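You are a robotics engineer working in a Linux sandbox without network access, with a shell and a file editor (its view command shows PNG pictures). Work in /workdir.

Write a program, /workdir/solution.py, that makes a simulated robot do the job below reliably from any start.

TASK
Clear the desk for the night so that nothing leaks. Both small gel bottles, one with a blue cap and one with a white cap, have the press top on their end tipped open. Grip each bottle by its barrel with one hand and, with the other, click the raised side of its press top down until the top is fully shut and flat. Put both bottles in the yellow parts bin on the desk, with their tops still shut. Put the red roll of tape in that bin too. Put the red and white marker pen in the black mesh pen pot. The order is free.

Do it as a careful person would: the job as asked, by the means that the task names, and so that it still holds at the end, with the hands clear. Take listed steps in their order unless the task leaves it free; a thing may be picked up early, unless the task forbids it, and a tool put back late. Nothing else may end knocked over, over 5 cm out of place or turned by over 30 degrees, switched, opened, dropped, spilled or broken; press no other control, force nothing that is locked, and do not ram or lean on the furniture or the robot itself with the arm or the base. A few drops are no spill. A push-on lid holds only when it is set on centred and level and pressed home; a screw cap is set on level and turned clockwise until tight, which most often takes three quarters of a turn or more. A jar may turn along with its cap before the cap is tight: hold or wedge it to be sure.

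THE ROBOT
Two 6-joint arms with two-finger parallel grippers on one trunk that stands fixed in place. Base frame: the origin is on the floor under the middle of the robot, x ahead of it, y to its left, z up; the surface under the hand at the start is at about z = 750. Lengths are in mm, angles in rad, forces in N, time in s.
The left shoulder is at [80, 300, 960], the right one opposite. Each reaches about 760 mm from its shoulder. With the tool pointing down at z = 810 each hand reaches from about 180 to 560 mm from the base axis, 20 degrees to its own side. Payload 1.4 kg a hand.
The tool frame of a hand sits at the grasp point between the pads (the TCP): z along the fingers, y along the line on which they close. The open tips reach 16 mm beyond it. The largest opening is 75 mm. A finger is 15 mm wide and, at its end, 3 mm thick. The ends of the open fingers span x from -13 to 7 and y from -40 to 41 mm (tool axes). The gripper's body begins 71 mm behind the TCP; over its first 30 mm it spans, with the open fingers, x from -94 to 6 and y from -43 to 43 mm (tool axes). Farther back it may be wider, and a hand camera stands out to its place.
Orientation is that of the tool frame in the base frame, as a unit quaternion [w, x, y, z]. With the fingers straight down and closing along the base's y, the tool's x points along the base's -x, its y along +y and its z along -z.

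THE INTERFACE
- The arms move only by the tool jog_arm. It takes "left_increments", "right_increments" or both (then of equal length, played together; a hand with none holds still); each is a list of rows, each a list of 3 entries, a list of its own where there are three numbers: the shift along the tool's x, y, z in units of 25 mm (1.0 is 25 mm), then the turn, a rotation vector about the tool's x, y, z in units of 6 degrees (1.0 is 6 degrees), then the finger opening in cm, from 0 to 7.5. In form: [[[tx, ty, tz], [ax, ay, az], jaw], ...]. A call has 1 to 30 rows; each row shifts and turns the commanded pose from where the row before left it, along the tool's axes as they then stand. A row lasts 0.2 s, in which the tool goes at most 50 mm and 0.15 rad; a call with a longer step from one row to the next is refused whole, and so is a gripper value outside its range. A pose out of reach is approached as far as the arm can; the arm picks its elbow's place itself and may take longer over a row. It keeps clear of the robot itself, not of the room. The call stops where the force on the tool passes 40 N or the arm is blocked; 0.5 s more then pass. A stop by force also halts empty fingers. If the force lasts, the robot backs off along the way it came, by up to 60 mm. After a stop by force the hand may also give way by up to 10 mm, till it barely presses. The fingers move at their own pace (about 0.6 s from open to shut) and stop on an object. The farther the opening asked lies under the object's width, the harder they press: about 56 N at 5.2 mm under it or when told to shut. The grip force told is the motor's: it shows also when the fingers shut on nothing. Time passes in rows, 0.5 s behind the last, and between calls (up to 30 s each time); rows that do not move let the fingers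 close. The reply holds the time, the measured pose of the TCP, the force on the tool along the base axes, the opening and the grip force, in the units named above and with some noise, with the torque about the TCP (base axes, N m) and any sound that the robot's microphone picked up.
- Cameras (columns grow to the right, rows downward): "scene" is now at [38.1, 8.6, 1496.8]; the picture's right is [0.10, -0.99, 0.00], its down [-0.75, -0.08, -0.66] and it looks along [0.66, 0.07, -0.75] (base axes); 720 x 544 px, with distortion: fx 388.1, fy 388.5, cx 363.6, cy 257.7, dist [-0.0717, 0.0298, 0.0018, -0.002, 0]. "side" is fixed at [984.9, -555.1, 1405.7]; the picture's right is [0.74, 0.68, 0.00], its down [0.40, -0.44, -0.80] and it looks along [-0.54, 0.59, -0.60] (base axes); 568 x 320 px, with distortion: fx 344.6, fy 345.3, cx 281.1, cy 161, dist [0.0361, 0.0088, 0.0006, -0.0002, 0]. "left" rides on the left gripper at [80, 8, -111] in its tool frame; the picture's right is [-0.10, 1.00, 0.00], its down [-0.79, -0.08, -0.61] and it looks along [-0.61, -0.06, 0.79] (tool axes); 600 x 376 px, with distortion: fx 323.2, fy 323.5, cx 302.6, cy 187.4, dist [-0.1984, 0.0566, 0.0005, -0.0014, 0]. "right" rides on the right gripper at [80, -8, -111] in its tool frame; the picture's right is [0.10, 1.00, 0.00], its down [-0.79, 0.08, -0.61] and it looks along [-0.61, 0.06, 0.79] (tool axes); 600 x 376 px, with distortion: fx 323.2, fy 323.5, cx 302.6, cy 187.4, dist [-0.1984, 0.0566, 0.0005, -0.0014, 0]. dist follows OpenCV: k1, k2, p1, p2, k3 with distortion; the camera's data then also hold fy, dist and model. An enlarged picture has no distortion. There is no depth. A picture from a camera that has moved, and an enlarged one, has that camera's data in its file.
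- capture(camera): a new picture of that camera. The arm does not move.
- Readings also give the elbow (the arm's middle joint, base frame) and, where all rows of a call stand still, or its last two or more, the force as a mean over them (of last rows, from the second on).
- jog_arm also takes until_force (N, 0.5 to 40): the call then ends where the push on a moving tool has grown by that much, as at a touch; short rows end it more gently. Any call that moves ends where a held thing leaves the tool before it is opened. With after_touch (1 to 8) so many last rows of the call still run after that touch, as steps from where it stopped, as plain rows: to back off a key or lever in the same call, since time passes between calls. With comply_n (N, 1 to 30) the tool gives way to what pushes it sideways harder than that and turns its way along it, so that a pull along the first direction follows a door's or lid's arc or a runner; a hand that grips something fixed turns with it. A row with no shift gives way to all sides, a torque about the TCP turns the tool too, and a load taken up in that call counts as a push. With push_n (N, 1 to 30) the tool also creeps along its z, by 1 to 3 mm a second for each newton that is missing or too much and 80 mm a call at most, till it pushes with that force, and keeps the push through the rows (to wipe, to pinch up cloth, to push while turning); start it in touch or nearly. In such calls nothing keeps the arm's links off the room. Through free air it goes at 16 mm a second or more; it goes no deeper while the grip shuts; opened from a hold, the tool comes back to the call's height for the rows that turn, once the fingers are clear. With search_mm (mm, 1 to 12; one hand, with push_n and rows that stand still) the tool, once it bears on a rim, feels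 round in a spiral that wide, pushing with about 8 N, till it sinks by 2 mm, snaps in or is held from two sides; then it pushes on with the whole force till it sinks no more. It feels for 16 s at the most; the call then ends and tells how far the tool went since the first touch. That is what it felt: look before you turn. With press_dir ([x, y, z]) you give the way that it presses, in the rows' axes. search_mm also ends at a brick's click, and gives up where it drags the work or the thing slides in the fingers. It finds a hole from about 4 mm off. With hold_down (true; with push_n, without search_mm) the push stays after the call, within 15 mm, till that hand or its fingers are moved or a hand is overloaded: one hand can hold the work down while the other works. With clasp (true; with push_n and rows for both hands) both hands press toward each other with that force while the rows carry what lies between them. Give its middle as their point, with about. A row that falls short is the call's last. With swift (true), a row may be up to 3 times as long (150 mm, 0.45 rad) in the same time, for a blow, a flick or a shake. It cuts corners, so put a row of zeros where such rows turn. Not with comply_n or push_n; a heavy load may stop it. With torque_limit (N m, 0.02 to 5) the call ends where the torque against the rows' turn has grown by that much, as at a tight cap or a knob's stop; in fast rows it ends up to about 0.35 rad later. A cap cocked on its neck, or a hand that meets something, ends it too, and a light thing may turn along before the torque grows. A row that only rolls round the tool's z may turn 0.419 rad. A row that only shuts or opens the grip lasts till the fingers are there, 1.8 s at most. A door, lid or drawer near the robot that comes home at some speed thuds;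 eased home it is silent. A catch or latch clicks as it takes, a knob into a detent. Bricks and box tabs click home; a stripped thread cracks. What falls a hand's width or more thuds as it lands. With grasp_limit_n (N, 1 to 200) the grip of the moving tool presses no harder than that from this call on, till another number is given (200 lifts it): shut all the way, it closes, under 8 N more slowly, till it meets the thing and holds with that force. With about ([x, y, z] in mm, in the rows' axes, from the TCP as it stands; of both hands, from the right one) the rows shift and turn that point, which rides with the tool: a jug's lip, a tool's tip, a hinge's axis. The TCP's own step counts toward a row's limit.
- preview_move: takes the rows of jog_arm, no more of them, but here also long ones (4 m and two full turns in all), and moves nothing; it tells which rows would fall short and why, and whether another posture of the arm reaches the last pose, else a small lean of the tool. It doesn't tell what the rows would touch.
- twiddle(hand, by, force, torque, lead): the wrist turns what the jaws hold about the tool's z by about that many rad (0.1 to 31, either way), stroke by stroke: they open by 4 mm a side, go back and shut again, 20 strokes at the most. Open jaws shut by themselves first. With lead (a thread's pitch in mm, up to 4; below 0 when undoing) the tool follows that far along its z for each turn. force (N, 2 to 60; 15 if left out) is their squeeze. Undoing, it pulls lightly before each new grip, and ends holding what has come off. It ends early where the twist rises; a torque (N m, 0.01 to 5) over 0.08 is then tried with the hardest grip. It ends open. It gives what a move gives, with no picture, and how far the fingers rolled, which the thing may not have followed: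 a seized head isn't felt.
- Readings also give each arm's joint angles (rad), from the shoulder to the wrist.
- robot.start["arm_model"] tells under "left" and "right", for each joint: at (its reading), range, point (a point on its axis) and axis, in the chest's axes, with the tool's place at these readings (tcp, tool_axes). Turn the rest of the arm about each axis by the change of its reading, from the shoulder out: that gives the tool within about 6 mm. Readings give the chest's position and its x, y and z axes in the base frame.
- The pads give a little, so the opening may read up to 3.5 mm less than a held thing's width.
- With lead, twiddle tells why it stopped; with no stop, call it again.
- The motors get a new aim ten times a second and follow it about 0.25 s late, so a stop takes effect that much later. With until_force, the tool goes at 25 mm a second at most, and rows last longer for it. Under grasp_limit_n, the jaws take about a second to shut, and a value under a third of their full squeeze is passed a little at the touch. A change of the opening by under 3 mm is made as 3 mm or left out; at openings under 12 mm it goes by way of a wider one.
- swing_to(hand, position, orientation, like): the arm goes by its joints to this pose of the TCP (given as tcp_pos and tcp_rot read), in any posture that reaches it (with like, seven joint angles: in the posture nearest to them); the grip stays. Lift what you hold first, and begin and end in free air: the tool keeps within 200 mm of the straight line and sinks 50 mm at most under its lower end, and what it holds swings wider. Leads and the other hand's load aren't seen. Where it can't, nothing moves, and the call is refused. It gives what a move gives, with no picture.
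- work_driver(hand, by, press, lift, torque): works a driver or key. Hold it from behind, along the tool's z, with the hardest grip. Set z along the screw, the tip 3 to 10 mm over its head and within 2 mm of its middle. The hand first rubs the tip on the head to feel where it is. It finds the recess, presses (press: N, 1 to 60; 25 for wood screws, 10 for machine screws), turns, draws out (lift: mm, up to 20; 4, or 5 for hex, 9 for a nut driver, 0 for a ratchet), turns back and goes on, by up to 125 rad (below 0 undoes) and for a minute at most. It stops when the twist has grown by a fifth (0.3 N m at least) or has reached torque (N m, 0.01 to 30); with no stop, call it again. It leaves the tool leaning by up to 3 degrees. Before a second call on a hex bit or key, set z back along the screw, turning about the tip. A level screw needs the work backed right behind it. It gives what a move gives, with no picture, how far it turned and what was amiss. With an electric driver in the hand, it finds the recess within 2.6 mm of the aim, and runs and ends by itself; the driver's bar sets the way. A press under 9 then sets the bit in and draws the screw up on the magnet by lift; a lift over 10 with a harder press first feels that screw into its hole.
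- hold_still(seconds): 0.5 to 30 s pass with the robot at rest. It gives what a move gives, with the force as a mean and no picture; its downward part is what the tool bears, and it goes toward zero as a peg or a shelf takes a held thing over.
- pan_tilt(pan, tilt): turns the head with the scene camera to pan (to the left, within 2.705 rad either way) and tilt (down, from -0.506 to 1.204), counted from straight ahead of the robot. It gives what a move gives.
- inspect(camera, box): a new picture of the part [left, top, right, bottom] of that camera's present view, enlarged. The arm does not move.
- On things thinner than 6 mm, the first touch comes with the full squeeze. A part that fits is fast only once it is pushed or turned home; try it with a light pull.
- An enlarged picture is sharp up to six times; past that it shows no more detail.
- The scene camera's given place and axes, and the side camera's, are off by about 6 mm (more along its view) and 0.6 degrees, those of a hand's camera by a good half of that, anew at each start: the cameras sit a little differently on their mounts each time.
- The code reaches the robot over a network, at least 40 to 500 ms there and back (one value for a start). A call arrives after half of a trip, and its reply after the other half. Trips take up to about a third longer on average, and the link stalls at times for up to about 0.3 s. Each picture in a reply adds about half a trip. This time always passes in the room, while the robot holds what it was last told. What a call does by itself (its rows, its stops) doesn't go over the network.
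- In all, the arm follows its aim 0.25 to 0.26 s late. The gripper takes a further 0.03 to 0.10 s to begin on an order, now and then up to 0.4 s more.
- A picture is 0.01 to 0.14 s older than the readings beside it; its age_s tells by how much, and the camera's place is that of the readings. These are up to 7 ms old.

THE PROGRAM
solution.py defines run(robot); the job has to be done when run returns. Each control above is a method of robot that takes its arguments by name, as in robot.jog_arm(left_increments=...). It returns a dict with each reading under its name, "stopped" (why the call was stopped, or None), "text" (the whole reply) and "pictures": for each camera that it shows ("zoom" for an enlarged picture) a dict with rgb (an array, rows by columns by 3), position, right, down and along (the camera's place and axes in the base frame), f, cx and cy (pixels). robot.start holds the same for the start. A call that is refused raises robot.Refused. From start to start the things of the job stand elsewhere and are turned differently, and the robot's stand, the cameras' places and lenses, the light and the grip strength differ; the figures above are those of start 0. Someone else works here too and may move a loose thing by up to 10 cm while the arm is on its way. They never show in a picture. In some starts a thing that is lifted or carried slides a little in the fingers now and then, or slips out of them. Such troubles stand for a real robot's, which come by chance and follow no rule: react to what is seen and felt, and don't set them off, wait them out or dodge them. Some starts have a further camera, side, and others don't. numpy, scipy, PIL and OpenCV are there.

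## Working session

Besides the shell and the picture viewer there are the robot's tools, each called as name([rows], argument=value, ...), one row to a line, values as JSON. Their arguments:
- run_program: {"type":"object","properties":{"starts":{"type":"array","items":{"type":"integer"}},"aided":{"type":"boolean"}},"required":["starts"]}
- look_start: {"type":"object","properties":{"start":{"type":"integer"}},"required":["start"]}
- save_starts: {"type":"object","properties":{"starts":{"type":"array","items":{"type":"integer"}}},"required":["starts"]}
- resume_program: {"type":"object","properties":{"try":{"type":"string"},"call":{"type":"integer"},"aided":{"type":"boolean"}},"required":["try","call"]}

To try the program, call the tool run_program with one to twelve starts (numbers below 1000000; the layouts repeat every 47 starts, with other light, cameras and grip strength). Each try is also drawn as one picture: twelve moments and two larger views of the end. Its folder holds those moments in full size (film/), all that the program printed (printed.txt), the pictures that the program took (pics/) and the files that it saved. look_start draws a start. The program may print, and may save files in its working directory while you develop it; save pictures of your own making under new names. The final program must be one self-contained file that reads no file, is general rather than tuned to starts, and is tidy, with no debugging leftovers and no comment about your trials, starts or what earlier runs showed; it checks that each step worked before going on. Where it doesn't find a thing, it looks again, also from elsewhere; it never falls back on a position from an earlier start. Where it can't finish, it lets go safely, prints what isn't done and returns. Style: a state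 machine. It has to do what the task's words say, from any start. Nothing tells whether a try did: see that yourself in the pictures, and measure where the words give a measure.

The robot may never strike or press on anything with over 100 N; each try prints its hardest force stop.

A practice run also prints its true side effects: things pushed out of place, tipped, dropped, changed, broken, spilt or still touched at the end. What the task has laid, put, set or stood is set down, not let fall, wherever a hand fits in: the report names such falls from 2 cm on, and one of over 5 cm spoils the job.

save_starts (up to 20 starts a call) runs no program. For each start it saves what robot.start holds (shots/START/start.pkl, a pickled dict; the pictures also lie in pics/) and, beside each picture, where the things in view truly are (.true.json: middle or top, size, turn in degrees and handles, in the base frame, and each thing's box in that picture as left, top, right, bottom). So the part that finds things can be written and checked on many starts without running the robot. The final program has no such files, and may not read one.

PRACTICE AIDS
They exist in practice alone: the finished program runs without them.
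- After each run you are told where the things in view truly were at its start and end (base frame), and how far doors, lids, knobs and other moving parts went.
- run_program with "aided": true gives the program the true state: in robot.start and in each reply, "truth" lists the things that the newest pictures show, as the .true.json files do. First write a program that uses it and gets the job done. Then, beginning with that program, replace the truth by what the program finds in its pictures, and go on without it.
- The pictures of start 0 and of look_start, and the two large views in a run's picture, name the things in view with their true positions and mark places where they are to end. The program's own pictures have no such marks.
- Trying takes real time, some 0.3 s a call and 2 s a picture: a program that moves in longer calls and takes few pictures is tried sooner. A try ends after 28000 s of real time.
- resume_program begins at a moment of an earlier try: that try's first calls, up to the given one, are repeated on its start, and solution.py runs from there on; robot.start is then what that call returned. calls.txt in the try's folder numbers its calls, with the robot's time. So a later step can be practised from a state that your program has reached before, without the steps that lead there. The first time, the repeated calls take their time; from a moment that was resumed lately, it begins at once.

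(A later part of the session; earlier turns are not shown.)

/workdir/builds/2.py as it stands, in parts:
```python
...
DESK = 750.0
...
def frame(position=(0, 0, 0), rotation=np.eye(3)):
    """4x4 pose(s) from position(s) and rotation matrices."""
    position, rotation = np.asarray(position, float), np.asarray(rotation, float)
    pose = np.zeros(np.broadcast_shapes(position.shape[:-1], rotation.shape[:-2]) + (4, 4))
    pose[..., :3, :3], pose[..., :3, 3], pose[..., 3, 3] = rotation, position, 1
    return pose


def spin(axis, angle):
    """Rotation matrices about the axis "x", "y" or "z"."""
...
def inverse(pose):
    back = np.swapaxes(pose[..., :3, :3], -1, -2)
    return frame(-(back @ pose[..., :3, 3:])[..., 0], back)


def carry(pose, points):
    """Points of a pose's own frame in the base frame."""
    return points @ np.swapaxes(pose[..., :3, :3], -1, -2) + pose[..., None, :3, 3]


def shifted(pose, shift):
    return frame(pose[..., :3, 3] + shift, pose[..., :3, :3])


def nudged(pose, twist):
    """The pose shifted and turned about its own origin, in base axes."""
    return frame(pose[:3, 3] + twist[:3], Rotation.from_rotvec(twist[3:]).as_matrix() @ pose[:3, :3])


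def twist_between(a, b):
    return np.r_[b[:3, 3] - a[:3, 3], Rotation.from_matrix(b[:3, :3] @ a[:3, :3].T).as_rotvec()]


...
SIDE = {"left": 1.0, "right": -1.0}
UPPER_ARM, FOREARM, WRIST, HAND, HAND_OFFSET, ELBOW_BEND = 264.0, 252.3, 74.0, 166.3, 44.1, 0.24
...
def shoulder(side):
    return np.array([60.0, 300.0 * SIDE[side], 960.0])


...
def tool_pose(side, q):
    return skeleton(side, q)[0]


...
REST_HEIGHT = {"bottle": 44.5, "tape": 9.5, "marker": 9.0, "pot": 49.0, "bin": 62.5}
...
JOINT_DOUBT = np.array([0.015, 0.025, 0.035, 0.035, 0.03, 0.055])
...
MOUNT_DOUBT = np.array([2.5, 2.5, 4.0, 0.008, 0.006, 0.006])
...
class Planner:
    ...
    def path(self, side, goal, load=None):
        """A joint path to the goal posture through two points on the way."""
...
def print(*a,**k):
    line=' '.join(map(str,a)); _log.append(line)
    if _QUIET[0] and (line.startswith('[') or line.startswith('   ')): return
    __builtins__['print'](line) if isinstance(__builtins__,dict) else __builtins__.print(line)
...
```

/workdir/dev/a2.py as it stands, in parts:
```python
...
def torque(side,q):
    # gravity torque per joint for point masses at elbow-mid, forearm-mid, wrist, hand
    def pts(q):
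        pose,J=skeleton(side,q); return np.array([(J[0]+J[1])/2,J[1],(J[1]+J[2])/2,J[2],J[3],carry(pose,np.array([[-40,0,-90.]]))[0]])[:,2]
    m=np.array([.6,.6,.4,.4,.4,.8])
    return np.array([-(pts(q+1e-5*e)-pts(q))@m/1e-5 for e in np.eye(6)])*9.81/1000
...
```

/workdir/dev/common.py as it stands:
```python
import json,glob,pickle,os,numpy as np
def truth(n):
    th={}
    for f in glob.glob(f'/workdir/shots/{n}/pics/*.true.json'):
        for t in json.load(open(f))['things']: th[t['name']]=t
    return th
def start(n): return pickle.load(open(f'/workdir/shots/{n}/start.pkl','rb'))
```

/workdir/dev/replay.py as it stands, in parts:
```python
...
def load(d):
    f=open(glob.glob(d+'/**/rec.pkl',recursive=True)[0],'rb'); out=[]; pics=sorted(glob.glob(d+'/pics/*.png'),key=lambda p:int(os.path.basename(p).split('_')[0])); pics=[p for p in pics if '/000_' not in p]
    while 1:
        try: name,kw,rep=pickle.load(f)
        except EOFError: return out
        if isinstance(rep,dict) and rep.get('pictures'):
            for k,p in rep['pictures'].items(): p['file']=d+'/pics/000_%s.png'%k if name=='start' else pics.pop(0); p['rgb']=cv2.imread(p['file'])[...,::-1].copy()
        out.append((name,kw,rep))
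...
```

```bash
cd /workdir; cat dev/hook.py dev/sub.py dev/lib.py dev/fake.py dev/dry.py dev/replay.py dev/r2.py dev/r3.py; ls runs
```

```text
# ======== dev hook (never part of the final program)
import pickle as _pk, time as _tm, traceback as _tb
_TRUE={'blue bottle':'hand gel bottle','white bottle':'nearly empty gel bottle','tape':'insulating tape','marker':'marker pen','pot':'pen pot','bin':'parts bin'}
np.set_printoptions(precision=1,suppress=True,linewidth=220)
def _pack(rep):
    rep=dict(rep)
    if rep.get('pictures'): rep['pictures']={k:{**p,'rgb':None} for k,p in rep['pictures'].items()}
    return rep
class _Rec:
    def __init__(s,robot):
        s._r=robot; s.start=robot.start; s.Refused=robot.Refused; s.truth={}; s.clock=0; s.n=0; s.pics=0
        s.f=None if type(robot).__name__=='Replay' else open('rec.pkl','wb'); s.note('start',{},robot.start)
    def note(s,name,kw,rep):
        if isinstance(rep,dict):
            t=rep.get('truth') or {}
            s.truth.update(t if isinstance(t,dict) else {x['name']:x for x in t}); s.clock=rep.get('clock',s.clock); s.pics+=bool(rep.get('pictures'))
            if 'heard' in rep.get('text',''): print('      [%d] %s'%(s.n,rep['text'][rep['text'].index('heard'):][:40].split('\n')[0]))
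            if rep.get('stopped'): print('      [%d] stopped: %s'%(s.n,rep['stopped']))
            rep=_pack(rep) if s.f else rep
        if s.f: _pk.dump((name,kw,rep),s.f); s.f.flush()
    def __getattr__(s,name):
        f=getattr(s._r,name)
        def call(**kw):
            s.n+=1
            try: rep=f(**kw)
            except s.Refused as e: print('      [%d] refused %s: %s'%(s.n,name,str(e)[:100])); s.note(name,kw,str(e)); raise
            s.note(name,kw,rep); return rep
        return call
def _errs(job):
    out=[]; tr=job.robot.truth
    for k,t in job.things.items():
        x=tr.get(_TRUE[k])
        if t.pose is None: out.append(k[:2]+':?')
        elif x and not t.holder:
            d=t.pose[:3,3]-x['centre']; e='%s:%.0f,%.0f'%(k[:2],d[0],d[1])
            if abs(d[2])>3: e+=',z%.0f'%d[2]
            if t.kind in('bottle','marker','bin') and not t.inside: e+='/%.0f'%np.degrees(wrap(yaw_of(t.pose)-np.radians(x['yaw'])))
            if t.kind=='bottle' and not t.shut: e+='(%.2f)'%t.certainty()
            out.append(e)
    return ' '.join(out)
def _wrap(name):
    f=getattr(Job,name)
    def g(self):
        n0,t0=self.robot.n,_tm.process_time()
        try: return f(self)
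        finally:
            p=self.plan; s=''
            if name=='choose':
                if p: s='%s %s %s cost %.0f at %s'%(type(p).__name__,p.side,p.thing.name,p.cost,p.thing.pose[:2,3])+(' -> %s %s'%(type(p.spot).__name__,p.rest[:3,3]) if isinstance(p,Move) else ' -> %s'%p.track[-1][:2,3] if isinstance(p,Slide) else '')
            else: s=_errs(self)+(' w%.1f'%self.arm.width if p else '')
            print('[%d-%d t%.0f cpu%.0f] %s %s'%(n0,self.robot.n,self.robot.clock,_tm.process_time()-t0,name,s),flush=True)
    g.__name__=name; setattr(Job,name,g)
for _n in 'survey calibrate settle search read_labels choose review approach grip transport set_down slide press let_go recover finish inspect_result check'.split():
    if hasattr(Job,_n): _wrap(_n)
_run=run
_log=[]
def print(*a,**k):
    line=' '.join(map(str,a)); _log.append(line)
    if _QUIET[0] and (line.startswith('[') or line.startswith('   ')): return
    __builtins__['print'](line) if isinstance(__builtins__,dict) else __builtins__.print(line)
_QUIET=[False]
def run(robot):
    rec=_Rec(robot); _QUIET[0]=bool(rec.f)
    try: _run(rec)
    except Exception: print(_tb.format_exc()); raise
    finally:
        print('calls',rec.n,'pictures',rec.pics,'clock',rec.clock)
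        if rec.f: open('log.txt','w').write('\n'.join(_log)+'\n')
def sub(f,*pairs):
    s=open('/workdir/src/'+f).read()
    for a,b in zip(pairs[::2],pairs[1::2]):
        if isinstance(a,tuple): i=s.index(a[0]); a=s[i:s.index(a[1],i+1) if a[1] else None]
        assert s.count(a)==1,(f,a,s.count(a))
        s=s.replace(a,b)
    open('/workdir/src/'+f,'w').write(s)
import sys,time,pickle,glob,os; sys.path.insert(0,'/workdir/dev')
for f in sorted(glob.glob('/workdir/src/*.py')): exec(compile(open(f).read(),f,'exec'))
np.set_printoptions(precision=1,suppress=True,linewidth=220); rad=np.radians
TRUE={'blue bottle':'hand gel bottle','white bottle':'nearly empty gel bottle','tape':'insulating tape','marker':'marker pen','pot':'pen pot','bin':'parts bin'}
def TH(t): return t if isinstance(t,dict) else {x['name']:x for x in t}
def draw(view,w,extra=()):
    im=view.rgb.copy(); im[view.open<.5]=im[view.open<.5]//2+np.array([0,0,60],np.uint8)
    for t in w.standing():
        if view.depth(t.pose[:3,3])<40: continue
        sp,n,c=outline(view,t.parts,t.pose)
        for u,v in view.project(carry(t.pose,sp)):
            if abs(u)<3000 and abs(v)<3000: cv2.circle(im,(int(u+.5),int(v+.5)),1,(0,255,0) if t.seen else (255,0,255),-1)
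    for parts,pose in extra:
        sp,n,c=outline(view,parts,pose)
        for u,v in view.project(carry(pose,sp)): cv2.circle(im,(int(u+.5),int(v+.5)),1,(0,255,255),-1)
    return im
def save(path,ims,cols=2,scale=1):
    h=max(i.shape[0] for i in ims); w=max(i.shape[1] for i in ims); rows=-(-len(ims)//cols)
    out=np.zeros((h*rows,w*cols,3),np.uint8)
    for k,i in enumerate(ims): out[k//cols*h:k//cols*h+i.shape[0],k%cols*w:k%cols*w+i.shape[1]]=i
    cv2.imwrite(path,cv2.resize(out[...,::-1],None,fx=scale,fy=scale,interpolation=cv2.INTER_AREA))
def scatter(sets,xr,yr,title='',size=(400,300)):
    im=np.full((size[1],size[0],3),255,np.uint8); P=lambda x,y:(int((x-xr[0])/(xr[1]-xr[0])*size[0]),int((yr[1]-y)/(yr[1]-yr[0])*size[1]))
    for x in np.linspace(*xr,9): cv2.line(im,P(x,yr[0]),P(x,yr[1]),(120,120,120) if x==0 else (225,225,225)); cv2.putText(im,'%g'%x,P(x,yr[0]+.01*(yr[1]-yr[0])),0,.33,(0,0,0))
    for y in np.linspace(*yr,9): cv2.line(im,P(xr[0],y),P(xr[1],y),(120,120,120) if y==0 else (225,225,225)); cv2.putText(im,'%g'%y,P(xr[0],y),0,.33,(0,0,0))
    for k,(xs,ys) in enumerate(sets):
        for x,y in zip(xs,ys): cv2.circle(im,P(np.clip(x,*xr),np.clip(y,*yr)),2,[(220,0,0),(0,0,220),(0,150,0),(200,120,0),(150,0,150),(0,0,0)][k%6],-1)
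    cv2.putText(im,title,(60,14),0,.45,(0,0,0)); return im
exec(open('/workdir/dev/lib.py').read())
from common import truth,start
class R: pass
PARKQ={s:joints_for(s,frame([380,400*SIDE[s],1060],pointing(rad(15)*SIDE[s],rad(35)))) for s in SIDE}
def true_pose(t,kind): return frame(t['centre'][:2]+[DESK+REST_HEIGHT[kind]],spin('z',rad(t['yaw'])))
def setup(n):
    r=R(); r.start=start(n); w=World(r); tr=truth(n)
    for k,t in w.things.items(): t.pose=true_pose(tr[TRUE[k]],t.kind); t.home=t.pose
    w.map_desk(w.view(r.start['pictures']['scene'],'scene'))
    for s,a in w.arms.items(): a.mount=inverse(a.pose)@View(r.start['pictures'][s],s).read; a.read=PARKQ[s]
    return w,Planner(w,w.arms)
def reachable(side):
    def wish(pose):
        d=shoulder(side)[:2]-pose[:,:2,3]; D=np.linalg.norm(d,axis=1); psi=np.arccos(np.clip((-pose[:,:2,1]*d).sum(1)/D,-1,1))
        return 1.5*np.maximum(D-np.interp(psi,[.5,1.05,1.5],[660,620,585]),0)
    return wish
# strategy dry run: plans are taken as done
exec(open('/workdir/dev/fake.py').read())
for n in map(int,sys.argv[1:]):
    w,P=setup(n); S=Strategy(w,P); t0=time.time(); log=[]; dead=0
    while S.left_to_do() and len(log)<25:
        p=S.next_plan()
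        if not p:
            log.append('DEAD'); dead+=1; S.tape_fall=min(S.tape_fall+12,38)
            if dead>2: break
            continue
        t=p.thing; tag=t.name[:2]+p.side[0].upper()
        if isinstance(p,Station): t.shut=True; log.append('%s!%.0f'%(tag,p.cost))
        elif isinstance(p,Slide): t.handled+=1; log.append('%s~%.0f(%.0f)'%(tag,p.cost,displacement(t.home,p.track[-1])[0])); w.put(t,p.track[-1],1,.1)
        else: t.handled+=1; w.set_down(t,p.rest,p.spot.container); log.append('%s%s%.0f'%(tag,'>' if t.inside else '.',p.cost))
    print(n,' '.join(log),S.left_to_do() or '','%.0fs'%(time.time()-t0),flush=True)
# replay a recorded try offline: python3 dev/replay.py runs/NNN_startS [own]  (own: use the try's own source)
import sys,pickle,glob,os,numpy as np,cv2
def load(d):
    f=open(glob.glob(d+'/**/rec.pkl',recursive=True)[0],'rb'); out=[]; pics=sorted(glob.glob(d+'/pics/*.png'),key=lambda p:int(os.path.basename(p).split('_')[0])); pics=[p for p in pics if '/000_' not in p]
    while 1:
        try: name,kw,rep=pickle.load(f)
        except EOFError: return out
        if isinstance(rep,dict) and rep.get('pictures'):
            for k,p in rep['pictures'].items(): p['file']=d+'/pics/000_%s.png'%k if name=='start' else pics.pop(0); p['rgb']=cv2.imread(p['file'])[...,::-1].copy()
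        out.append((name,kw,rep))
class End(BaseException): pass
class Replay:
    replay=1
    class Refused(Exception): pass
    def __init__(s,d,upto=10**9): s.log=load(d); s.start=s.log[0][2]; s.i=0; s.upto=upto
    def __getattr__(s,name):
        def call(**kw):
            s.i+=1
            if s.i>=len(s.log) or s.i>s.upto: raise End('end at %d'%s.i)
            n,k,rep=s.log[s.i]
            if n!=name: raise End('diverged at %d: %s, was %s'%(s.i,name,n))
            if isinstance(rep,str): raise s.Refused(rep)
            return rep
        return call
def replay(d,upto=10**9,src=None,pre=None):
    """returns (namespace, job)"""
    ns={}
    if src: exec(compile(open(src).read(),src,'exec'),ns)
    else:
        for f in sorted(glob.glob('/workdir/src/*.py'))+['/workdir/dev/hook.py']: exec(compile(open(f).read(),f,'exec'),ns)
    init=ns['Job'].__init__
    def keep(self,r): init(self,r); ns['job']=self
    ns['Job'].__init__=keep
    if pre: pre(ns)
    try: ns['run'](Replay(d,upto))
    except End as e: print(e)
    return ns,ns['job']
if __name__=='__main__': replay(sys.argv[1],src=sys.argv[2] if len(sys.argv)>2 else None)
# print arm pose vs goal for calls in a range
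import sys; sys.path.insert(0,'/workdir/dev')
from replay import *
d,src,a,b=sys.argv[1],sys.argv[2],int(sys.argv[3]),int(sys.argv[4])
def pre(ns):
    A=ns['Arm']; f=A.send
    def g(self,aims,**k):
        try: return f(self,aims,**k)
        finally:
            if a<=self.robot.n<=b:
                j=ns['job']; p=j.plan; t=self.robot.truth.get(ns['_TRUE'][p.thing.name]) if p else None
                print('  #',self.robot.n,self.side[0],'pos',self.pose[:3,3],'to take',p and ns['twist_between'](self.pose,p.take)*[1,1,1,57,57,57],'lag',(self.aim-self.read)*1000,'F',self.reply[self.side+'_force'],'true',t and t['centre'],self.reply['text'][:0])
    A.send=g
    pr=ns['print']; ns['print']=lambda *x,**k: pr(*x) if a-3<=ns['job'].robot.n<=b+3 else None
ns,job=replay(d,b+1,src,pre)
# collect (aim, read) pairs and posed pictures with truth from recorded tries
import sys; sys.path.insert(0,'/workdir/dev')
from replay import *
d,src=sys.argv[1:3]
moves=[];pics=[]
def pre(ns):
    A=ns['Arm']; f=A.send
    def g(self,aims,**k):
        r0,a0=self.read.copy(),self.aim.copy()
        r=f(self,aims,**k)
        moves.append(dict(n=self.robot.n,side=self.side,r0=r0,a0=a0,aims=np.array(aims),read=self.read.copy(),aim=self.aim.copy(),state=cur[0],F=self.reply[self.side+'_force'],w=self.width))
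        return r
    A.send=g
    cur=['']
    for nm in 'survey calibrate search read_labels review approach grip transport set_down slide press let_go recover'.split():
        def mk(nm,h):
            def k(self): cur[0]=nm; return h(self)
            return k
        setattr(ns['Job'],nm,mk(nm,getattr(ns['Job'],nm)))
    W=ns['World']; o=W.observe
    def ob(self,view,fingers=False):
        r=o(self,view,fingers); j=ns['job']
        last=[m for m in moves if m['side']==view.camera]
        tr=j.robot.truth
        pics.append(dict(n=j.robot.n,camera=view.camera,read=view.read,joints=view.joints,pose=view.pose,state=cur[0],errors=self.errors.copy(),
          lag=(last[-1]['aim']-last[-1]['read']) if last else None, held=[t.name for t in j.things.values() if t.holder],
          fits={(k if k=='fingers' else k.name):dict(pose=x.pose,noise=x.noise,twist=x.twist,q=x.quality,share=x.share,used=k in r[1],cam=cam0[0],
                true=None if k=='fingers' else tr.get(ns['_TRUE'][k.name]),est=None if k=='fingers' else k.pose,inside=k!='fingers' and bool(k.inside)) for k,x in {**r[0],**r[1]}.items() if x.quality>0}))
        return r
    cam0=[None]; c=W.correct
    def co(self,view,*a): cam0[0]=view.pose.copy(); return c(self,view,*a)
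    W.correct=co; W.observe=ob
    ns['print']=lambda *a,**k:None
ns,job=replay(d,src=src,pre=pre)
pickle.dump((moves,pics),open(d+'/an.pkl','wb')); print(d,len(moves),len(pics))
004_start0
005_start5
006_start0
007_start22
008_start12
008_start3
008_start43
009_start1
010_start3
011_start3
012_start3
013_start3
014_start21
015_start21
016_start0
016_start3
017_start12
017_start3
017_start5
018_start1
018_start12
018_start2
019_start1
020_start1
```

```bash
cd /workdir; cat dev/a8.py; ls runs/*/an.pkl; python3 - <<'E'
import pickle,sys
sys.path.insert(0,'dev')
from common import start
s=start(0); print(s['arm_model']['left'])
for n in range(0,47,6): s=start(n); print(n,s['chest position'],s['chest axes'],s['left_tcp_pos'],s['right_tcp_pos'])
E
```

```text
exec(open('/workdir/dev/lib.py').read())
exec(open('/workdir/dev/a2.py').read().split('\n',1)[1].split('for d in')[0])
from scipy.optimize import least_squares
np.set_printoptions(precision=1)
for d in sys.argv[1:]:
    moves,pics=pickle.load(open(d+'/an.pkl','rb'))
    for side in SIDE:
        obs=[]
        for p in pics:
            if p['camera']!=side: continue
            M=[m for m in moves if m['side']==side and m['n']<=p['n']]
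            way=np.zeros(6)
            for m in M:
                seq=np.vstack([m['r0'],m['read']]); dq=m['read']-m['r0']; last=m['aims'][-1]-(m['aims'][-2] if len(m['aims'])>1 else m['a0'])
                way=np.where(np.abs(dq)>.003,np.where(np.abs(last)>.002,np.sign(last),np.sign(dq)),way)
            if p['state']=='survey': way*=0
            T=torque(side,p['joints'])
            for k,f in p['fits'].items():
                if k=='fingers' or f['q']<.6 or f['share']<.3 or f['inside'] or not f['true']: continue
                kind=k.split()[-1]
                if abs(f['true']['centre'][2]-DESK-REST_HEIGHT[kind])>2: continue
                true=frame(f['true']['centre'][:2]+[DESK+REST_HEIGHT[kind]],spin('z',rad(f['true']['yaw'])))
                rel=inverse(f['cam'])@f['pose']
                N=f['noise'][:3,:3]+np.eye(3)*.1
                obs.append((p,T,way,rel[:3,3],true[:3,3],np.linalg.inv(np.linalg.cholesky(N)),k))
        def res(x,use,raw=False):
            x=x*use; out=[]; cams={}
            for p,T,way,rel,true,W,k in obs:
                if id(p) not in cams:
                    q=p['joints']+x[:6]+x[12:18]*T+x[18:24]*way+x[24:30]*np.tanh(T/.05)+x[30:36]*(p['joints']-Q0)
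                    cams[id(p)]=nudged(tool_pose(side,q),np.r_[x[36:39],0,0,0])@inverse(tool_pose(side,p['joints']))@p['read']@nudged(np.eye(4),x[6:12])
                e=carry(cams[id(p)],rel[None])[0]-true
                out.append(e if raw else W@e)
            return np.array(out) if raw else np.r_[np.concatenate(out),x/S]
        Q0=np.mean([o[0]['joints'] for o in obs],0)
        S=np.r_[JOINT_DOUBT*2,MOUNT_DOUBT,[.004,.004,.004,.03,.03,.03],[.01]*12,[.02]*6,[4.]*3]
        def mask(*ks):
            u=np.zeros(39); u[:12]=1
            for k in ks: u[k:k+6]=1
            return u
        for name,use in (('const',mask()),('+grav',mask(12)),('+backlash',mask(18)),('+gplay',mask(24)),('+gain',mask(30)),('+base',mask(36)),('all',mask(12,18,24,30,36))):
            r=least_squares(res,np.zeros(39),x_scale=S,args=(use,),loss='soft_l1'); x=r.x*use
            extra=' '.join(str(x[k:k+6]*(1000 if k<36 else 1)) for k in (12,18,24,30,36) if use[k]) if name!='all' else ''
            print(d[-7:],side[0],len(obs),'%-9s cost %.0f'%(name,r.cost),'off',x[:6]*1000,extra,'mount',x[6:9] if name in('const','all') else '')
runs/018_start1/an.pkl
runs/018_start12/an.pkl
{'at': [0.00401, 0.46565, 0.0, 1.62752, 1.04859, 1.56504, -0.00541], 'range': [[-2.58309, 3.01942], [-1.53589, 2.05949], [0.0, 0.0], [0.03491, 3.05433], [-1.53589, 1.53589], [0.03491, 3.10669], [-2.05949, 2.05949]], 'point': [[60.0, 300.0, -40.9], [80.0, 299.9, 0.0], [80.0, 299.9, 0.0], [198.5, 299.4, 235.9], [440.8, 298.4, 165.6], [480.3, 298.3, 91.6], [440.8, 298.2, 56.3]], 'axis': [[0.0, 0.0, -1.0], [0.0041, 1.0, 0.0], [0.0, 0.0, 0.0], [0.0041, 1.0, 0.0], [0.0041, 1.0, 0.0], [1.0, -0.0041, -0.0002], [0.0002, 0.0058, 1.0]], 'slides': [False, False, False, False, False, False, False], 'tcp': [396.7, 297.9, -74.7],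 'tool_axes': [[-1.0, 0.0095, 0.0002], [0.0095, 0.9999, -0.0058], [-0.0002, -0.0058, -1.0]]}
0 [-0.0, -0.1, 960.1] [[1.0, 0.0, 0.0], [0.0, 1.0, 0.0], [0.0, 0.0, 1.0]] [396.9, 297.8, 885.2] [398.4, -299.4, 884.3]
6 [0.0, 0.1, 959.8] [[1.0, 0.0, 0.0], [0.0, 1.0, 0.0], [0.0, 0.0, 1.0]] [398.9, 298.1, 885.3] [396.8, -302.5, 884.5]
12 [0.0, -0.2, 960.0] [[1.0, 0.0, 0.0], [0.0, 1.0, 0.0], [0.0, 0.0, 1.0]] [397.3, 302.2, 884.9] [397.2, -302.4, 884.5]
18 [-0.0, 0.0, 960.2] [[1.0, 0.0, 0.0], [0.0, 1.0, 0.0], [0.0, 0.0, 1.0]] [397.9, 299.2, 884.7] [397.8, -302.5, 884.4]
24 [0.0, -0.0, 960.1] [[1.0, 0.0, 0.0], [0.0, 1.0, 0.0], [0.0, 0.0, 1.0]] [399.2, 299.7, 885.0] [396.1, -300.3, 884.1]
30 [-0.1, -0.1, 960.0] [[1.0, 0.0, 0.0], [0.0, 1.0, 0.0], [0.0, 0.0, 1.0]] [398.0, 297.5, 884.4] [397.5, -302.2, 884.1]
36 [0.2, 0.1, 960.1] [[1.0, 0.0, 0.0], [0.0, 1.0, 0.0], [0.0, 0.0, 1.0]] [399.5, 300.2, 884.7] [395.4, -300.4, 884.5]
42 [-0.1, 0.1, 959.9] [[1.0, 0.0, 0.0], [0.0, 1.0, 0.0], [0.0, 0.0, 1.0]] [398.9, 300.7, 885.9] [397.5, -299.8, 884.7]
```

```bash
cd /workdir; ls runs/017_start5 runs/017_start5/pics | head -80; cat runs/017_start5/log.txt 2>/dev/null | cut -c1-170 | head -70
```

```text
runs/017_start5:
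calls.txt
film
film.png
pics
printed.txt
solution.py

runs/017_start5/pics:
000_left.json
000_left.png
000_right.json
000_right.png
000_scene.json
000_scene.png
000_side.json
000_side.png
007_scene.json
007_scene.png
008_zoom.json
008_zoom.png
011_left.json
011_left.png
014_left.json
014_left.png
019_right.json
019_right.png
022_right.json
022_right.png
026_zoom.json
026_zoom.png
029_left.json
029_left.png
030_zoom.json
030_zoom.png
039_left.json
039_left.png
050_left.json
050_left.png
053_zoom.json
053_zoom.png
056_left.json
056_left.png
068_left.json
068_left.png
076_left.json
076_left.png
080_zoom.json
080_zoom.png
083_left.json
083_left.png
095_zoom.json
095_zoom.png
102_right.json
102_right.png
103_left.json
103_left.png
108_right.json
108_right.png
109_left.json
109_left.png
120_zoom.json
120_zoom.png
123_left.json
123_left.png
124_zoom.json
124_zoom.png
132_left.json
132_left.png
133_zoom.json
133_zoom.png
145_left.json
145_left.png
148_zoom.json
148_zoom.png
151_right.json
151_right.png
152_zoom.json
152_zoom.png
160_right.json
```

```bash
cd /workdir; export OMP_NUM_THREADS=1; cat > dev/a9.py <<'E'
exec(open('/workdir/dev/lib.py').read())
from scipy.optimize import least_squares
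from common import start
np.set_printoptions(precision=1)
def fk(side,q,x):
    # general chain: x[0:3] base shift, x[3:5] base tilt, x[5] upper arm roll, x[6] forearm roll, x[7:9] link lengths
    s=SIDE[side]; T=frame(shoulder(side)+x[:3],spin('x',x[3])@spin('y',x[4])@spin('z',-s*q[0]))@frame([20,0,0],spin('y',q[1])@spin('z',x[5]))
    T=T@frame([0,0,UPPER_ARM+x[7]],spin('y',q[2]-ELBOW_BEND)@spin('z',x[6]))@frame([0,0,FOREARM+x[8]],spin('y',q[3]+ELBOW_BEND))
    return T
def full(side,q,x):
    return fk(side,q,x)@inverse(fk(side,q,np.zeros(9)))@tool_pose(side,q)
for d in sys.argv[1:]:
    moves,pics=pickle.load(open(d+'/an.pkl','rb'))
    for side in SIDE:
        obs=[]
        for p in pics:
            if p['camera']!=side: continue
            for k,f in p['fits'].items():
                if k=='fingers' or f['q']<.6 or f['share']<.3 or f['inside'] or not f['true']: continue
                kind=k.split()[-1]
                if abs(f['true']['centre'][2]-DESK-REST_HEIGHT[kind])>2: continue
                true=frame(f['true']['centre'][:2]+[DESK+REST_HEIGHT[kind]],spin('z',rad(f['true']['yaw'])))
                rel=inverse(f['cam'])@f['pose']
                N=f['noise'][:3,:3]+np.eye(3)*.1
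                obs.append((p,rel[:3,3],true[:3,3],np.linalg.inv(np.linalg.cholesky(N)),k))
        def res(x,use,raw=False):
            x=x*use; out=[]; cams={}
            for p,rel,true,W,k in obs:
                if id(p) not in cams:
                    q=p['joints']+x[:6]
                    cams[id(p)]=full(side,q,x[12:])@inverse(tool_pose(side,p['joints']))@p['read']@nudged(np.eye(4),x[6:12])
                e=carry(cams[id(p)],rel[None])[0]-true
                out.append(e if raw else W@e)
            return np.array(out) if raw else np.r_[np.concatenate(out),x/S]
        S=np.r_[JOINT_DOUBT*2,MOUNT_DOUBT,[8.]*3,[.02]*2,[.03]*2,[4.]*2]
        def mask(*ks):
            u=np.zeros(21); u[:12]=1
            for k in ks: u[12+k]=1
            return u
        q0=np.array([0,.466,1.628,1.049,1.57,0])
        for name,use in (('const',mask()),('base',mask(0,1,2)),('tilt',mask(3,4)),('rolls',mask(5,6)),('lengths',mask(7,8)),('all',mask(*range(9)))):
            r=least_squares(res,np.zeros(21),x_scale=S,args=(use,),loss='soft_l1'); x=r.x*use
            e=[twist_between(tool_pose(side,p['joints']),full(side,p['joints']+x[:6],x[12:]))[:3] for p,*_ in obs]
            print(d[-7:],side[0],len(obs),'%-8s %.0f'%(name,r.cost),'off',x[:6]*1000,'x',(x[12:]*[1,1,1,1000,1000,1000,1000,1,1])[use[12:]>0],'tcp0',twist_between(tool_pose(side,q0),full(side,q0+x[:6],x[12:]))[:3],'mean',np.mean(e,0),'sd',np.std(e,0))
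E
python3 dev/a9.py runs/018_start1 runs/018_start12
```

```text
_start1 l 49 const    59 off [-23.2   3.    2.8  -9.3 -46.8  20.1] x [] tcp0 [ 1.2 -0.8 -1.7] mean [ 1.2  0.5 -1.6] sd [1.4 2.3 2.9]
_start1 l 49 base     31 off [-13.6   6.4  -6.1 -13.5 -48.7  24.5] x [-4.3  6.2  0.6] tcp0 [ 0.4  1.7 -0.5] mean [-1.1  2.3  0.4] sd [2.  2.2 2.8]
_start1 l 49 tilt     49 off [-19.5 -13.9  -0.5  -2.4 -47.8  22.3] x [13.5 11. ] tcp0 [ 1.1 -1.3  0.9] mean [ 0.6 -0.  -0.3] sd [1.5 2.1 3. ]
_start1 l 49 rolls    55 off [-11.4  -0.4   2.3  -6.6 -47.3  21.4] x [13.   0.5] tcp0 [ 1.  -0.7 -0.4] mean [ 0.9  0.2 -0.4] sd [1.3 1.8 2.7]
_start1 l 49 lengths  47 off [-23.3   3.6   6.2 -24.1 -46.3  21.4] x [-2.2 -3.6] tcp0 [-0.8 -0.8 -4.1] mean [-0.3  1.  -2.9] sd [1.1 2.4 3.4]
_start1 l 49 all      23 off [ -7.9  16.   -3.5 -19.5 -51.5  27.1] x [ -3.6   5.3  -2.7   3.8 -15.5   5.    1.2  -0.8  -2.5] tcp0 [-0.6  0.4 -2.5] mean [-2.   1.5 -1.6] sd [2.  1.7 3.6]
_start1 r 24 const    33 off [-26.6  40.  -78.8 130.4 -10.9 -23.5] x [] tcp0 [-10.   -7.9   9.6] mean [  2.7 -16.3  -6.9] sd [5.4 4.9 5.2]
_start1 r 24 base     13 off [ -4.1  28.5  -1.7  66.2  -8.  -13.5] x [15.9 -3.7 10.7] tcp0 [-1.5 -4.3  5.9] mean [  7.7 -14.5 -10.6] sd [3.7 4.2 5. ]
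_start1 r 24 tilt     20 off [-22.5  54.7 -44.9  95.8 -11.7 -18.8] x [  6.7 -28.6] tcp0 [-11.   -5.7   6. ] mean [  1.7 -15.2 -10.1] sd [5.3 4.2 5.6]
_start1 r 24 rolls    31 off [-29.5  39.6 -76.7 128.7   1.1 -23.8] x [10.7  3.2] tcp0 [-10.1  -6.9   9.3] mean [  1.9 -15.8  -7.2] sd [5.2 5.2 5.3]
_start1 r 24 lengths  33 off [-26.9  39.7 -76.1 126.  -11.5 -23.6] x [ 0.6 -1.2] tcp0 [-10.6  -7.9   9.8] mean [  2.4 -16.7  -6.8] sd [5.5 4.8 5.3]
_start1 r 24 all      11 off [ -8.5  32.2 -10.6  71.8  -8.7 -14.2] x [13.2 -2.5  8.1 -0.2 -7.7  1.6 -0.3 -1.7 -0.1] tcp0 [-3.3 -4.   5.1] mean [  6.5 -14.8 -11. ] sd [4.2 4.4 5. ]
start12 l 45 const    29 off [-7.5 11.3 -9.6 13.   2.6 74.4] x [] tcp0 [-0.9 -0.3 -1.1] mean [ 0.3  1.8 -3.2] sd [2.2 1.5 1. ]
start12 l 45 base     26 off [-2.2 10.5 -6.3 11.7  1.9 77.4] x [2.6 2.2 0.7] tcp0 [ 1.1 -0.2 -0.8] mean [ 0.8  2.2 -3.1] sd [2.1 1.7 1.1]
start12 l 45 tilt     24 off [-4.3 19.9 -6.1  7.7  1.7 77.4] x [  2.7 -12.4] tcp0 [-0.4 -1.5 -0.6] mean [-0.2  1.  -3.7] sd [2.1 1.6 1. ]
start12 l 45 rolls    29 off [-5.9 11.2 -9.  12.4  0.3 74.9] x [2.7 0.5] tcp0 [-0.9 -0.3 -1.2] mean [ 0.3  1.9 -3.3] sd [2.3 1.5 1. ]
start12 l 45 lengths  29 off [-7.9 10.1 -9.8 12.   2.3 74.4] x [-1.4 -0.1] tcp0 [-1.2 -0.3 -1.9] mean [-0.   2.2 -3.7] sd [2.3 1.6 0.8]
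start12 l 45 all      20 off [-0.5 24.2 -6.7  4.9 -2.  79.9] x [  1.2   1.3  -0.5  -0.7 -14.8   3.2   0.5  -1.4  -0.8] tcp0 [ 0.1 -1.3 -2.7] mean [-0.2  1.7 -4.8] sd [2.2 1.8 0.9]
start12 r 15 const    6 off [-14.8  -1.7   6.1   1.  -32.9 -25.3] x [] tcp0 [-2.  -0.6 -0.6] mean [ 0.3 -3.5  0.6] sd [1.6 1.3 3.3]
start12 r 15 base     5 off [-12.5   5.5   2.   -2.  -35.5 -25. ] x [-0.1 -2.6  2.5] tcp0 [-0.6 -2.   0.3] mean [ 0.6 -4.4  1.1] sd [1.3 1.3 3.5]
start12 r 15 tilt     4 off [-13.8  -8.1  10.3  -2.8 -39.2 -21.2] x [-11.6  -0.9] tcp0 [-1.8  0.1  0.8] mean [ 0.1 -3.1  0.8] sd [1.7 1.5 4.1]
start12 r 15 rolls    5 off [-13.1  -2.9   7.4  -0.  -38.1 -25.3] x [-3.9 -1.3] tcp0 [-2.  -0.7 -0.5] mean [ 0.3 -3.6  0.8] sd [1.7 1.3 3.3]
start12 r 15 lengths  5 off [-14.9   2.8   6.5  -3.9 -34.1 -23.6] x [ 1.9 -1.9] tcp0 [-2.2 -0.3  0. ] mean [ 0.3 -3.3  0.4] sd [1.7 1.3 3.6]
start12 r 15 all      4 off [-13.3   0.8   9.6  -5.2 -40.6 -20. ] x [ -0.2  -1.3   2.2 -10.9  -2.2   2.1  -1.7   1.9  -0.2] tcp0 [-1.1 -0.5  2.3] mean [ 0.6 -3.2  1.1] sd [1.6 1.6 4.3]
```

```bash
cd /workdir; export OMP_NUM_THREADS=1; python3 - <<'E'
s=open('dev/a9.py').read()
s=s.replace("    return fk(side,q,x)@inverse(fk(side,q,np.zeros(9)))@tool_pose(side,q)","    return fk(side,q,x)@inverse(fk(side,q,np.zeros(9)))@tool_pose(side,q)\nq0=np.array([0,.466,1.628,1.049,1.57,0])\ndef full2(side,q,off,x):\n    T=full(side,q+off,x); T0=full(side,q0+off,x*(np.arange(9)>2)); d=tool_pose(side,q0)[:3,3]-T0[:3,3]\n    return shifted(T,d if MODE==0 else T[:3,:3]@T0[:3,:3].T@d)")
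s=s.replace("full(side,q,x[12:])@inverse","full2(side,p['joints'],x[:6],x[12:])@inverse").replace("full(side,p['joints']+x[:6],x[12:])","full2(side,p['joints'],x[:6],x[12:])").replace("full(side,q0+x[:6],x[12:])","full2(side,q0,x[:6],x[12:])")
s=s.replace("[8.]*3","[2.5]*3").replace("for name,use in (('const',mask()),('base',mask(0,1,2)),('tilt',mask(3,4)),('rolls',mask(5,6)),('lengths',mask(7,8)),('all',mask(*range(9)))):","for name,use,MODE in (('const',mask(),0),('tool',mask(),1),('base',mask(0,1,2),0),('tilt',mask(3,4),0),('lengths',mask(7,8),0),('all',mask(*range(9)),0)):")
s=s.replace("'tcp0'","'mount',x[6:9],'tcp0'")
open('dev/a10.py','w').write(s)
E
python3 dev/a10.py runs/018_start1 runs/018_start12; ls dev/*.pkl; ls runs/018_start2 runs/016_start0
```

```text
_start1 l 49 const    35 off [-14.6   1.9  -7.3  -7.9 -47.   42.6] x [] mount [ 1.7  0.4 -2.3] tcp0 [0. 0. 0.] mean [-1.4  1.3  0.6] sd [2.1 2.4 2.6]
_start1 l 49 tool     59 off [-23.3   3.3   3.3 -10.  -46.8  19.6] x [] mount [-1.8  2.2 -2.8] tcp0 [0. 0. 0.] mean [ 0.3  1.3 -0.5] sd [1.7 2.5 3. ]
_start1 l 49 base     31 off [-13.5   6.4  -6.2 -13.4 -48.6  25.2] x [ 0.4  1.7 -0.5] mount [ 0.   0.5 -2. ] tcp0 [ 0.4  1.7 -0.5] mean [-1.2  2.3  0.5] sd [2.  2.2 2.8]
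_start1 l 49 tilt     27 off [-14.3  16.5  -8.7 -12.9 -50.5  29.7] x [  9.4 -12.7] mount [ 0.9  1.4 -1.7] tcp0 [0. 0. 0.] mean [-1.7  0.8  0. ] sd [2.2 2.3 3.5]
_start1 l 49 lengths  31 off [-11.8   1.8 -10.9  -6.7 -46.7  38.9] x [ 1.  -2.1] mount [ 1.8  0.1 -1.9] tcp0 [0. 0. 0.] mean [-1.6  1.5  0.8] sd [2.3 2.2 2.9]
_start1 l 49 all      23 off [ -8.   15.7  -4.8 -17.9 -51.5  27.3] x [ -0.6   0.4  -2.    4.1 -15.2   5.    1.3  -0.6  -2.3] mount [ 0.9  2.5 -2.2] tcp0 [-0.6  0.4 -2. ] mean [-2.   1.4 -1.3] sd [2.  1.8 3.6]
_start1 r 24 const    18 off [ 2.   9.3 13.6 65.3 -2.8 -9.6] x [] mount [-2.6  0.4 -3.9] tcp0 [0. 0. 0.] mean [  9.1 -11.4 -14.7] sd [3.6 5.2 4.3]
_start1 r 24 tool     35 off [-26.6  42.5 -84.9 135.4 -11.2 -29.1] x [] mount [-4.9 -4.9 -6.4] tcp0 [0. 0. 0.] mean [ 11.3  -7.4 -10.3] sd [7.5 6.  4.3]
_start1 r 24 base     13 off [ -2.1  26.6  11.4  54.4  -7.6 -12. ] x [-0.9 -3.5  5.1] mount [-0.3 -0.5 -0.9] tcp0 [-0.9 -3.5  5.1] mean [  8.3 -14.1 -11.3] sd [3.7 4.3 5. ]
_start1 r 24 tilt     16 off [ 0.  28.1  6.7 66.2 -4.6 -9.4] x [ 7.6 -8. ] mount [-2.3  1.4 -2.9] tcp0 [0. 0. 0.] mean [  9.2 -11.4 -14.7] sd [3.7 5.  4.5]
_start1 r 24 lengths  16 off [ 0.8 15.4  8.  63.7 -4.9 -9.4] x [-2.7 -1.2] mount [-1.6  0.7 -2.5] tcp0 [0. 0. 0.] mean [  9.  -12.6 -14.4] sd [4.1 5.6 4.3]
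_start1 r 24 all      11 off [ -4.6  34.1  -0.9  62.   -7.2 -13.8] x [-1.2 -3.8  3.   3.8 -6.6  1.3  1.4 -2.1  0.3] mount [ 0.3 -0.1  0.4] tcp0 [-1.2 -3.8  3. ] mean [  7.6 -14.8 -12. ] sd [3.9 4.6 4.7]
start12 l 45 const    28 off [-4.4  9.1 -9.7 15.9  1.7 76. ] x [] mount [-0.4  2.4  1.2] tcp0 [0. 0. 0.] mean [ 0.3  2.4 -2.2] sd [2.1 1.6 1. ]
start12 l 45 tool     29 off [-7.4 11.2 -9.  12.4  2.7 74.5] x [] mount [-0.2  1.5  0.9] tcp0 [0. 0. 0.] mean [ 0.2  2.1 -1.9] sd [2.1 1.3 0.9]
start12 l 45 base     26 off [-2.2 10.5 -6.6 12.   1.9 77.3] x [ 1.  -0.1 -0.7] mount [-0.6  2.7  0.8] tcp0 [ 1.  -0.1 -0.7] mean [ 0.8  2.3 -3. ] sd [2.1 1.7 1.1]
start12 l 45 tilt     22 off [ -3.4  22.5 -12.1  10.9  -0.3  77.7] x [  1.8 -14.1] mount [-0.5  3.1  1.3] tcp0 [0. 0. 0.] mean [-0.5  2.  -2.9] sd [2.1 1.7 1. ]
start12 l 45 lengths  27 off [-4.1 12.7 -8.6 10.7  2.2 76. ] x [-2.2  0.3] mount [-0.5  2.4  1.5] tcp0 [0. 0. 0.] mean [ 0.1  2.5 -2. ] sd [2.2 1.6 0.9]
start12 l 45 all      20 off [-0.5 23.1 -7.2  5.4 -2.  79.4] x [  0.1  -1.   -1.9   0.6 -14.1   3.2   0.4  -1.4  -0.6] mount [-0.7  4.   0.9] tcp0 [ 0.1 -1.  -1.9] mean [-0.3  1.8 -4.3] sd [2.2 1.7 0.9]
start12 r 15 const    6 off [-10.6   4.2  16.9  -7.8 -35.  -23. ] x [] mount [-3.3  3.3  2.7] tcp0 [0. 0. 0.] mean [ 1.6 -3.   0.2] sd [1.6 1.  3.9]
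start12 r 15 tool     5 off [-14.9  -2.2   7.5  -0.3 -33.4 -24.8] x [] mount [-3.5  1.1  2.8] tcp0 [0. 0. 0.] mean [ 0.5 -3.8  0.9] sd [1.6 1.7 3.3]
start12 r 15 base     5 off [-11.6   6.1   6.9  -4.7 -35.6 -24.4] x [-0.2 -1.5  0.4] mount [-2.7  2.5  3.4] tcp0 [-0.2 -1.5  0.4] mean [ 1.  -4.   0.8] sd [1.4 1.2 3.6]
start12 r 15 tilt     4 off [ -9.1  -4.   22.5 -12.9 -40.6 -21.4] x [-8.7 -2.6] mount [-3.2  2.8  2.8] tcp0 [0. 0. 0.] mean [ 1.1 -3.1  0.1] sd [1.5 1.3 4.4]
start12 r 15 lengths  5 off [ -8.6   4.6  19.3 -12.7 -36.4 -20.9] x [ 2.  -2.3] mount [-3.7  3.1  2.7] tcp0 [0. 0. 0.] mean [ 1.7 -3.1 -0.2] sd [1.6 1.  4.2]
start12 r 15 all      4 off [-10.1  -1.3  16.  -10.2 -38.8 -20.2] x [-0.5 -0.3  1.3 -9.4 -1.3  0.7  0.6  1.5 -0.8] mount [-3.4  2.2  3.1] tcp0 [-0.5 -0.3  1.3] mean [ 0.9 -3.2  0.5] sd [1.5 1.3 4.3]
dev/X.pkl
dev/lab.pkl
dev/pose_12left.pkl
dev/pose_12right.pkl
dev/pose_3left.pkl
dev/pose_3right.pkl
dev/pose_43left.pkl
dev/posed.pkl
dev/recs.pkl
runs/016_start0:
calls.txt
film
film.png
pics
printed.txt
solution.py

runs/018_start2:
calls.txt
film
film.png
log.txt
pics
printed.txt
rec.pkl
solution.py
```

```bash
cd /workdir; export OMP_NUM_THREADS=1; cat dev/a2.py | head -30; python3 - <<'E'
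s=open('dev/a8.py').read()
s=s.replace("cams[id(p)]=nudged(tool_pose(side,q),np.r_[x[36:39],0,0,0])","q0=np.array([0,.466,1.628,1.049,1.57,0]); T0=torque(side,q0); qq=q0+x[:6]+x[12:18]*T0+x[24:30]*np.tanh(T0/.05)+x[30:36]*(q0-Q0)\n                    cams[id(p)]=nudged(tool_pose(side,q),np.r_[x[36:39]+tool_pose(side,q0)[:3,3]-tool_pose(side,qq)[:3,3],0,0,0])").replace("[4.]*3","[2.]*3")
open('dev/a11.py','w').write(s)
E
python3 dev/a11.py runs/018_start1 runs/018_start12
```

```text
exec(open('/workdir/dev/lib.py').read())
def torque(side,q):
    # gravity torque per joint for point masses at elbow-mid, forearm-mid, wrist, hand
    def pts(q):
        pose,J=skeleton(side,q); return np.array([(J[0]+J[1])/2,J[1],(J[1]+J[2])/2,J[2],J[3],carry(pose,np.array([[-40,0,-90.]]))[0]])[:,2]
    m=np.array([.6,.6,.4,.4,.4,.8])
    return np.array([-(pts(q+1e-5*e)-pts(q))@m/1e-5 for e in np.eye(6)])*9.81/1000
for d in sys.argv[1:]:
    moves,pics=pickle.load(open(d+'/an.pkl','rb'))
    for side in SIDE:
        M=[m for m in moves if m['side']==side and m['state'] not in('press','slide')]
        for m in M: m['T']=torque(side,m['read'])
        for j in range(6):
            X=[];Y=[];V=[]
            for m in M:
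                seq=np.r_[m['a0'][j],m['aims'][:,j]]; dq=m['read'][j]-m['r0'][j]; last=seq[-1]-seq[-2]
                if abs(dq)<.003 or np.sign(last)!=np.sign(dq): continue
                s=np.sign(dq); T=m['T'][j]
                X.append([1,T,s,s*abs(T),s*min(abs(last),.06)*100]); Y.append(1000*(m['aim'][j]-m['read'][j]))
            X=np.array(X);Y=np.array(Y); w=np.ones(len(Y))
            for _ in range(5):
                c=np.linalg.solve((X.T*w)@X+np.eye(5)*.05,(X.T*w)@Y); r=Y-X@c; w=1/(1+(r/5)**2)
            print(d[-7:],side[0],'J%d n%3d'%(j+1,len(Y)),'T %.1f..%.1f'%(X[:,1].min(),X[:,1].max()),'c[1,T,s,s|T|,s*v]',np.round(c,1),'res',np.percentile(abs(r),[50,90]))
Still running in the background as job /tmp/bash_jobs.1000/b7a40e8e85cc (pid 4747).
```

```bash
cd /workdir; tail -n +31 /tmp/bash_jobs.1000/b7a40e8e85cc/stdout | cut -c1-260; kill -- -$(cat /tmp/bash_jobs.1000/b7a40e8e85cc/pid)
```

```text
(no output)
```

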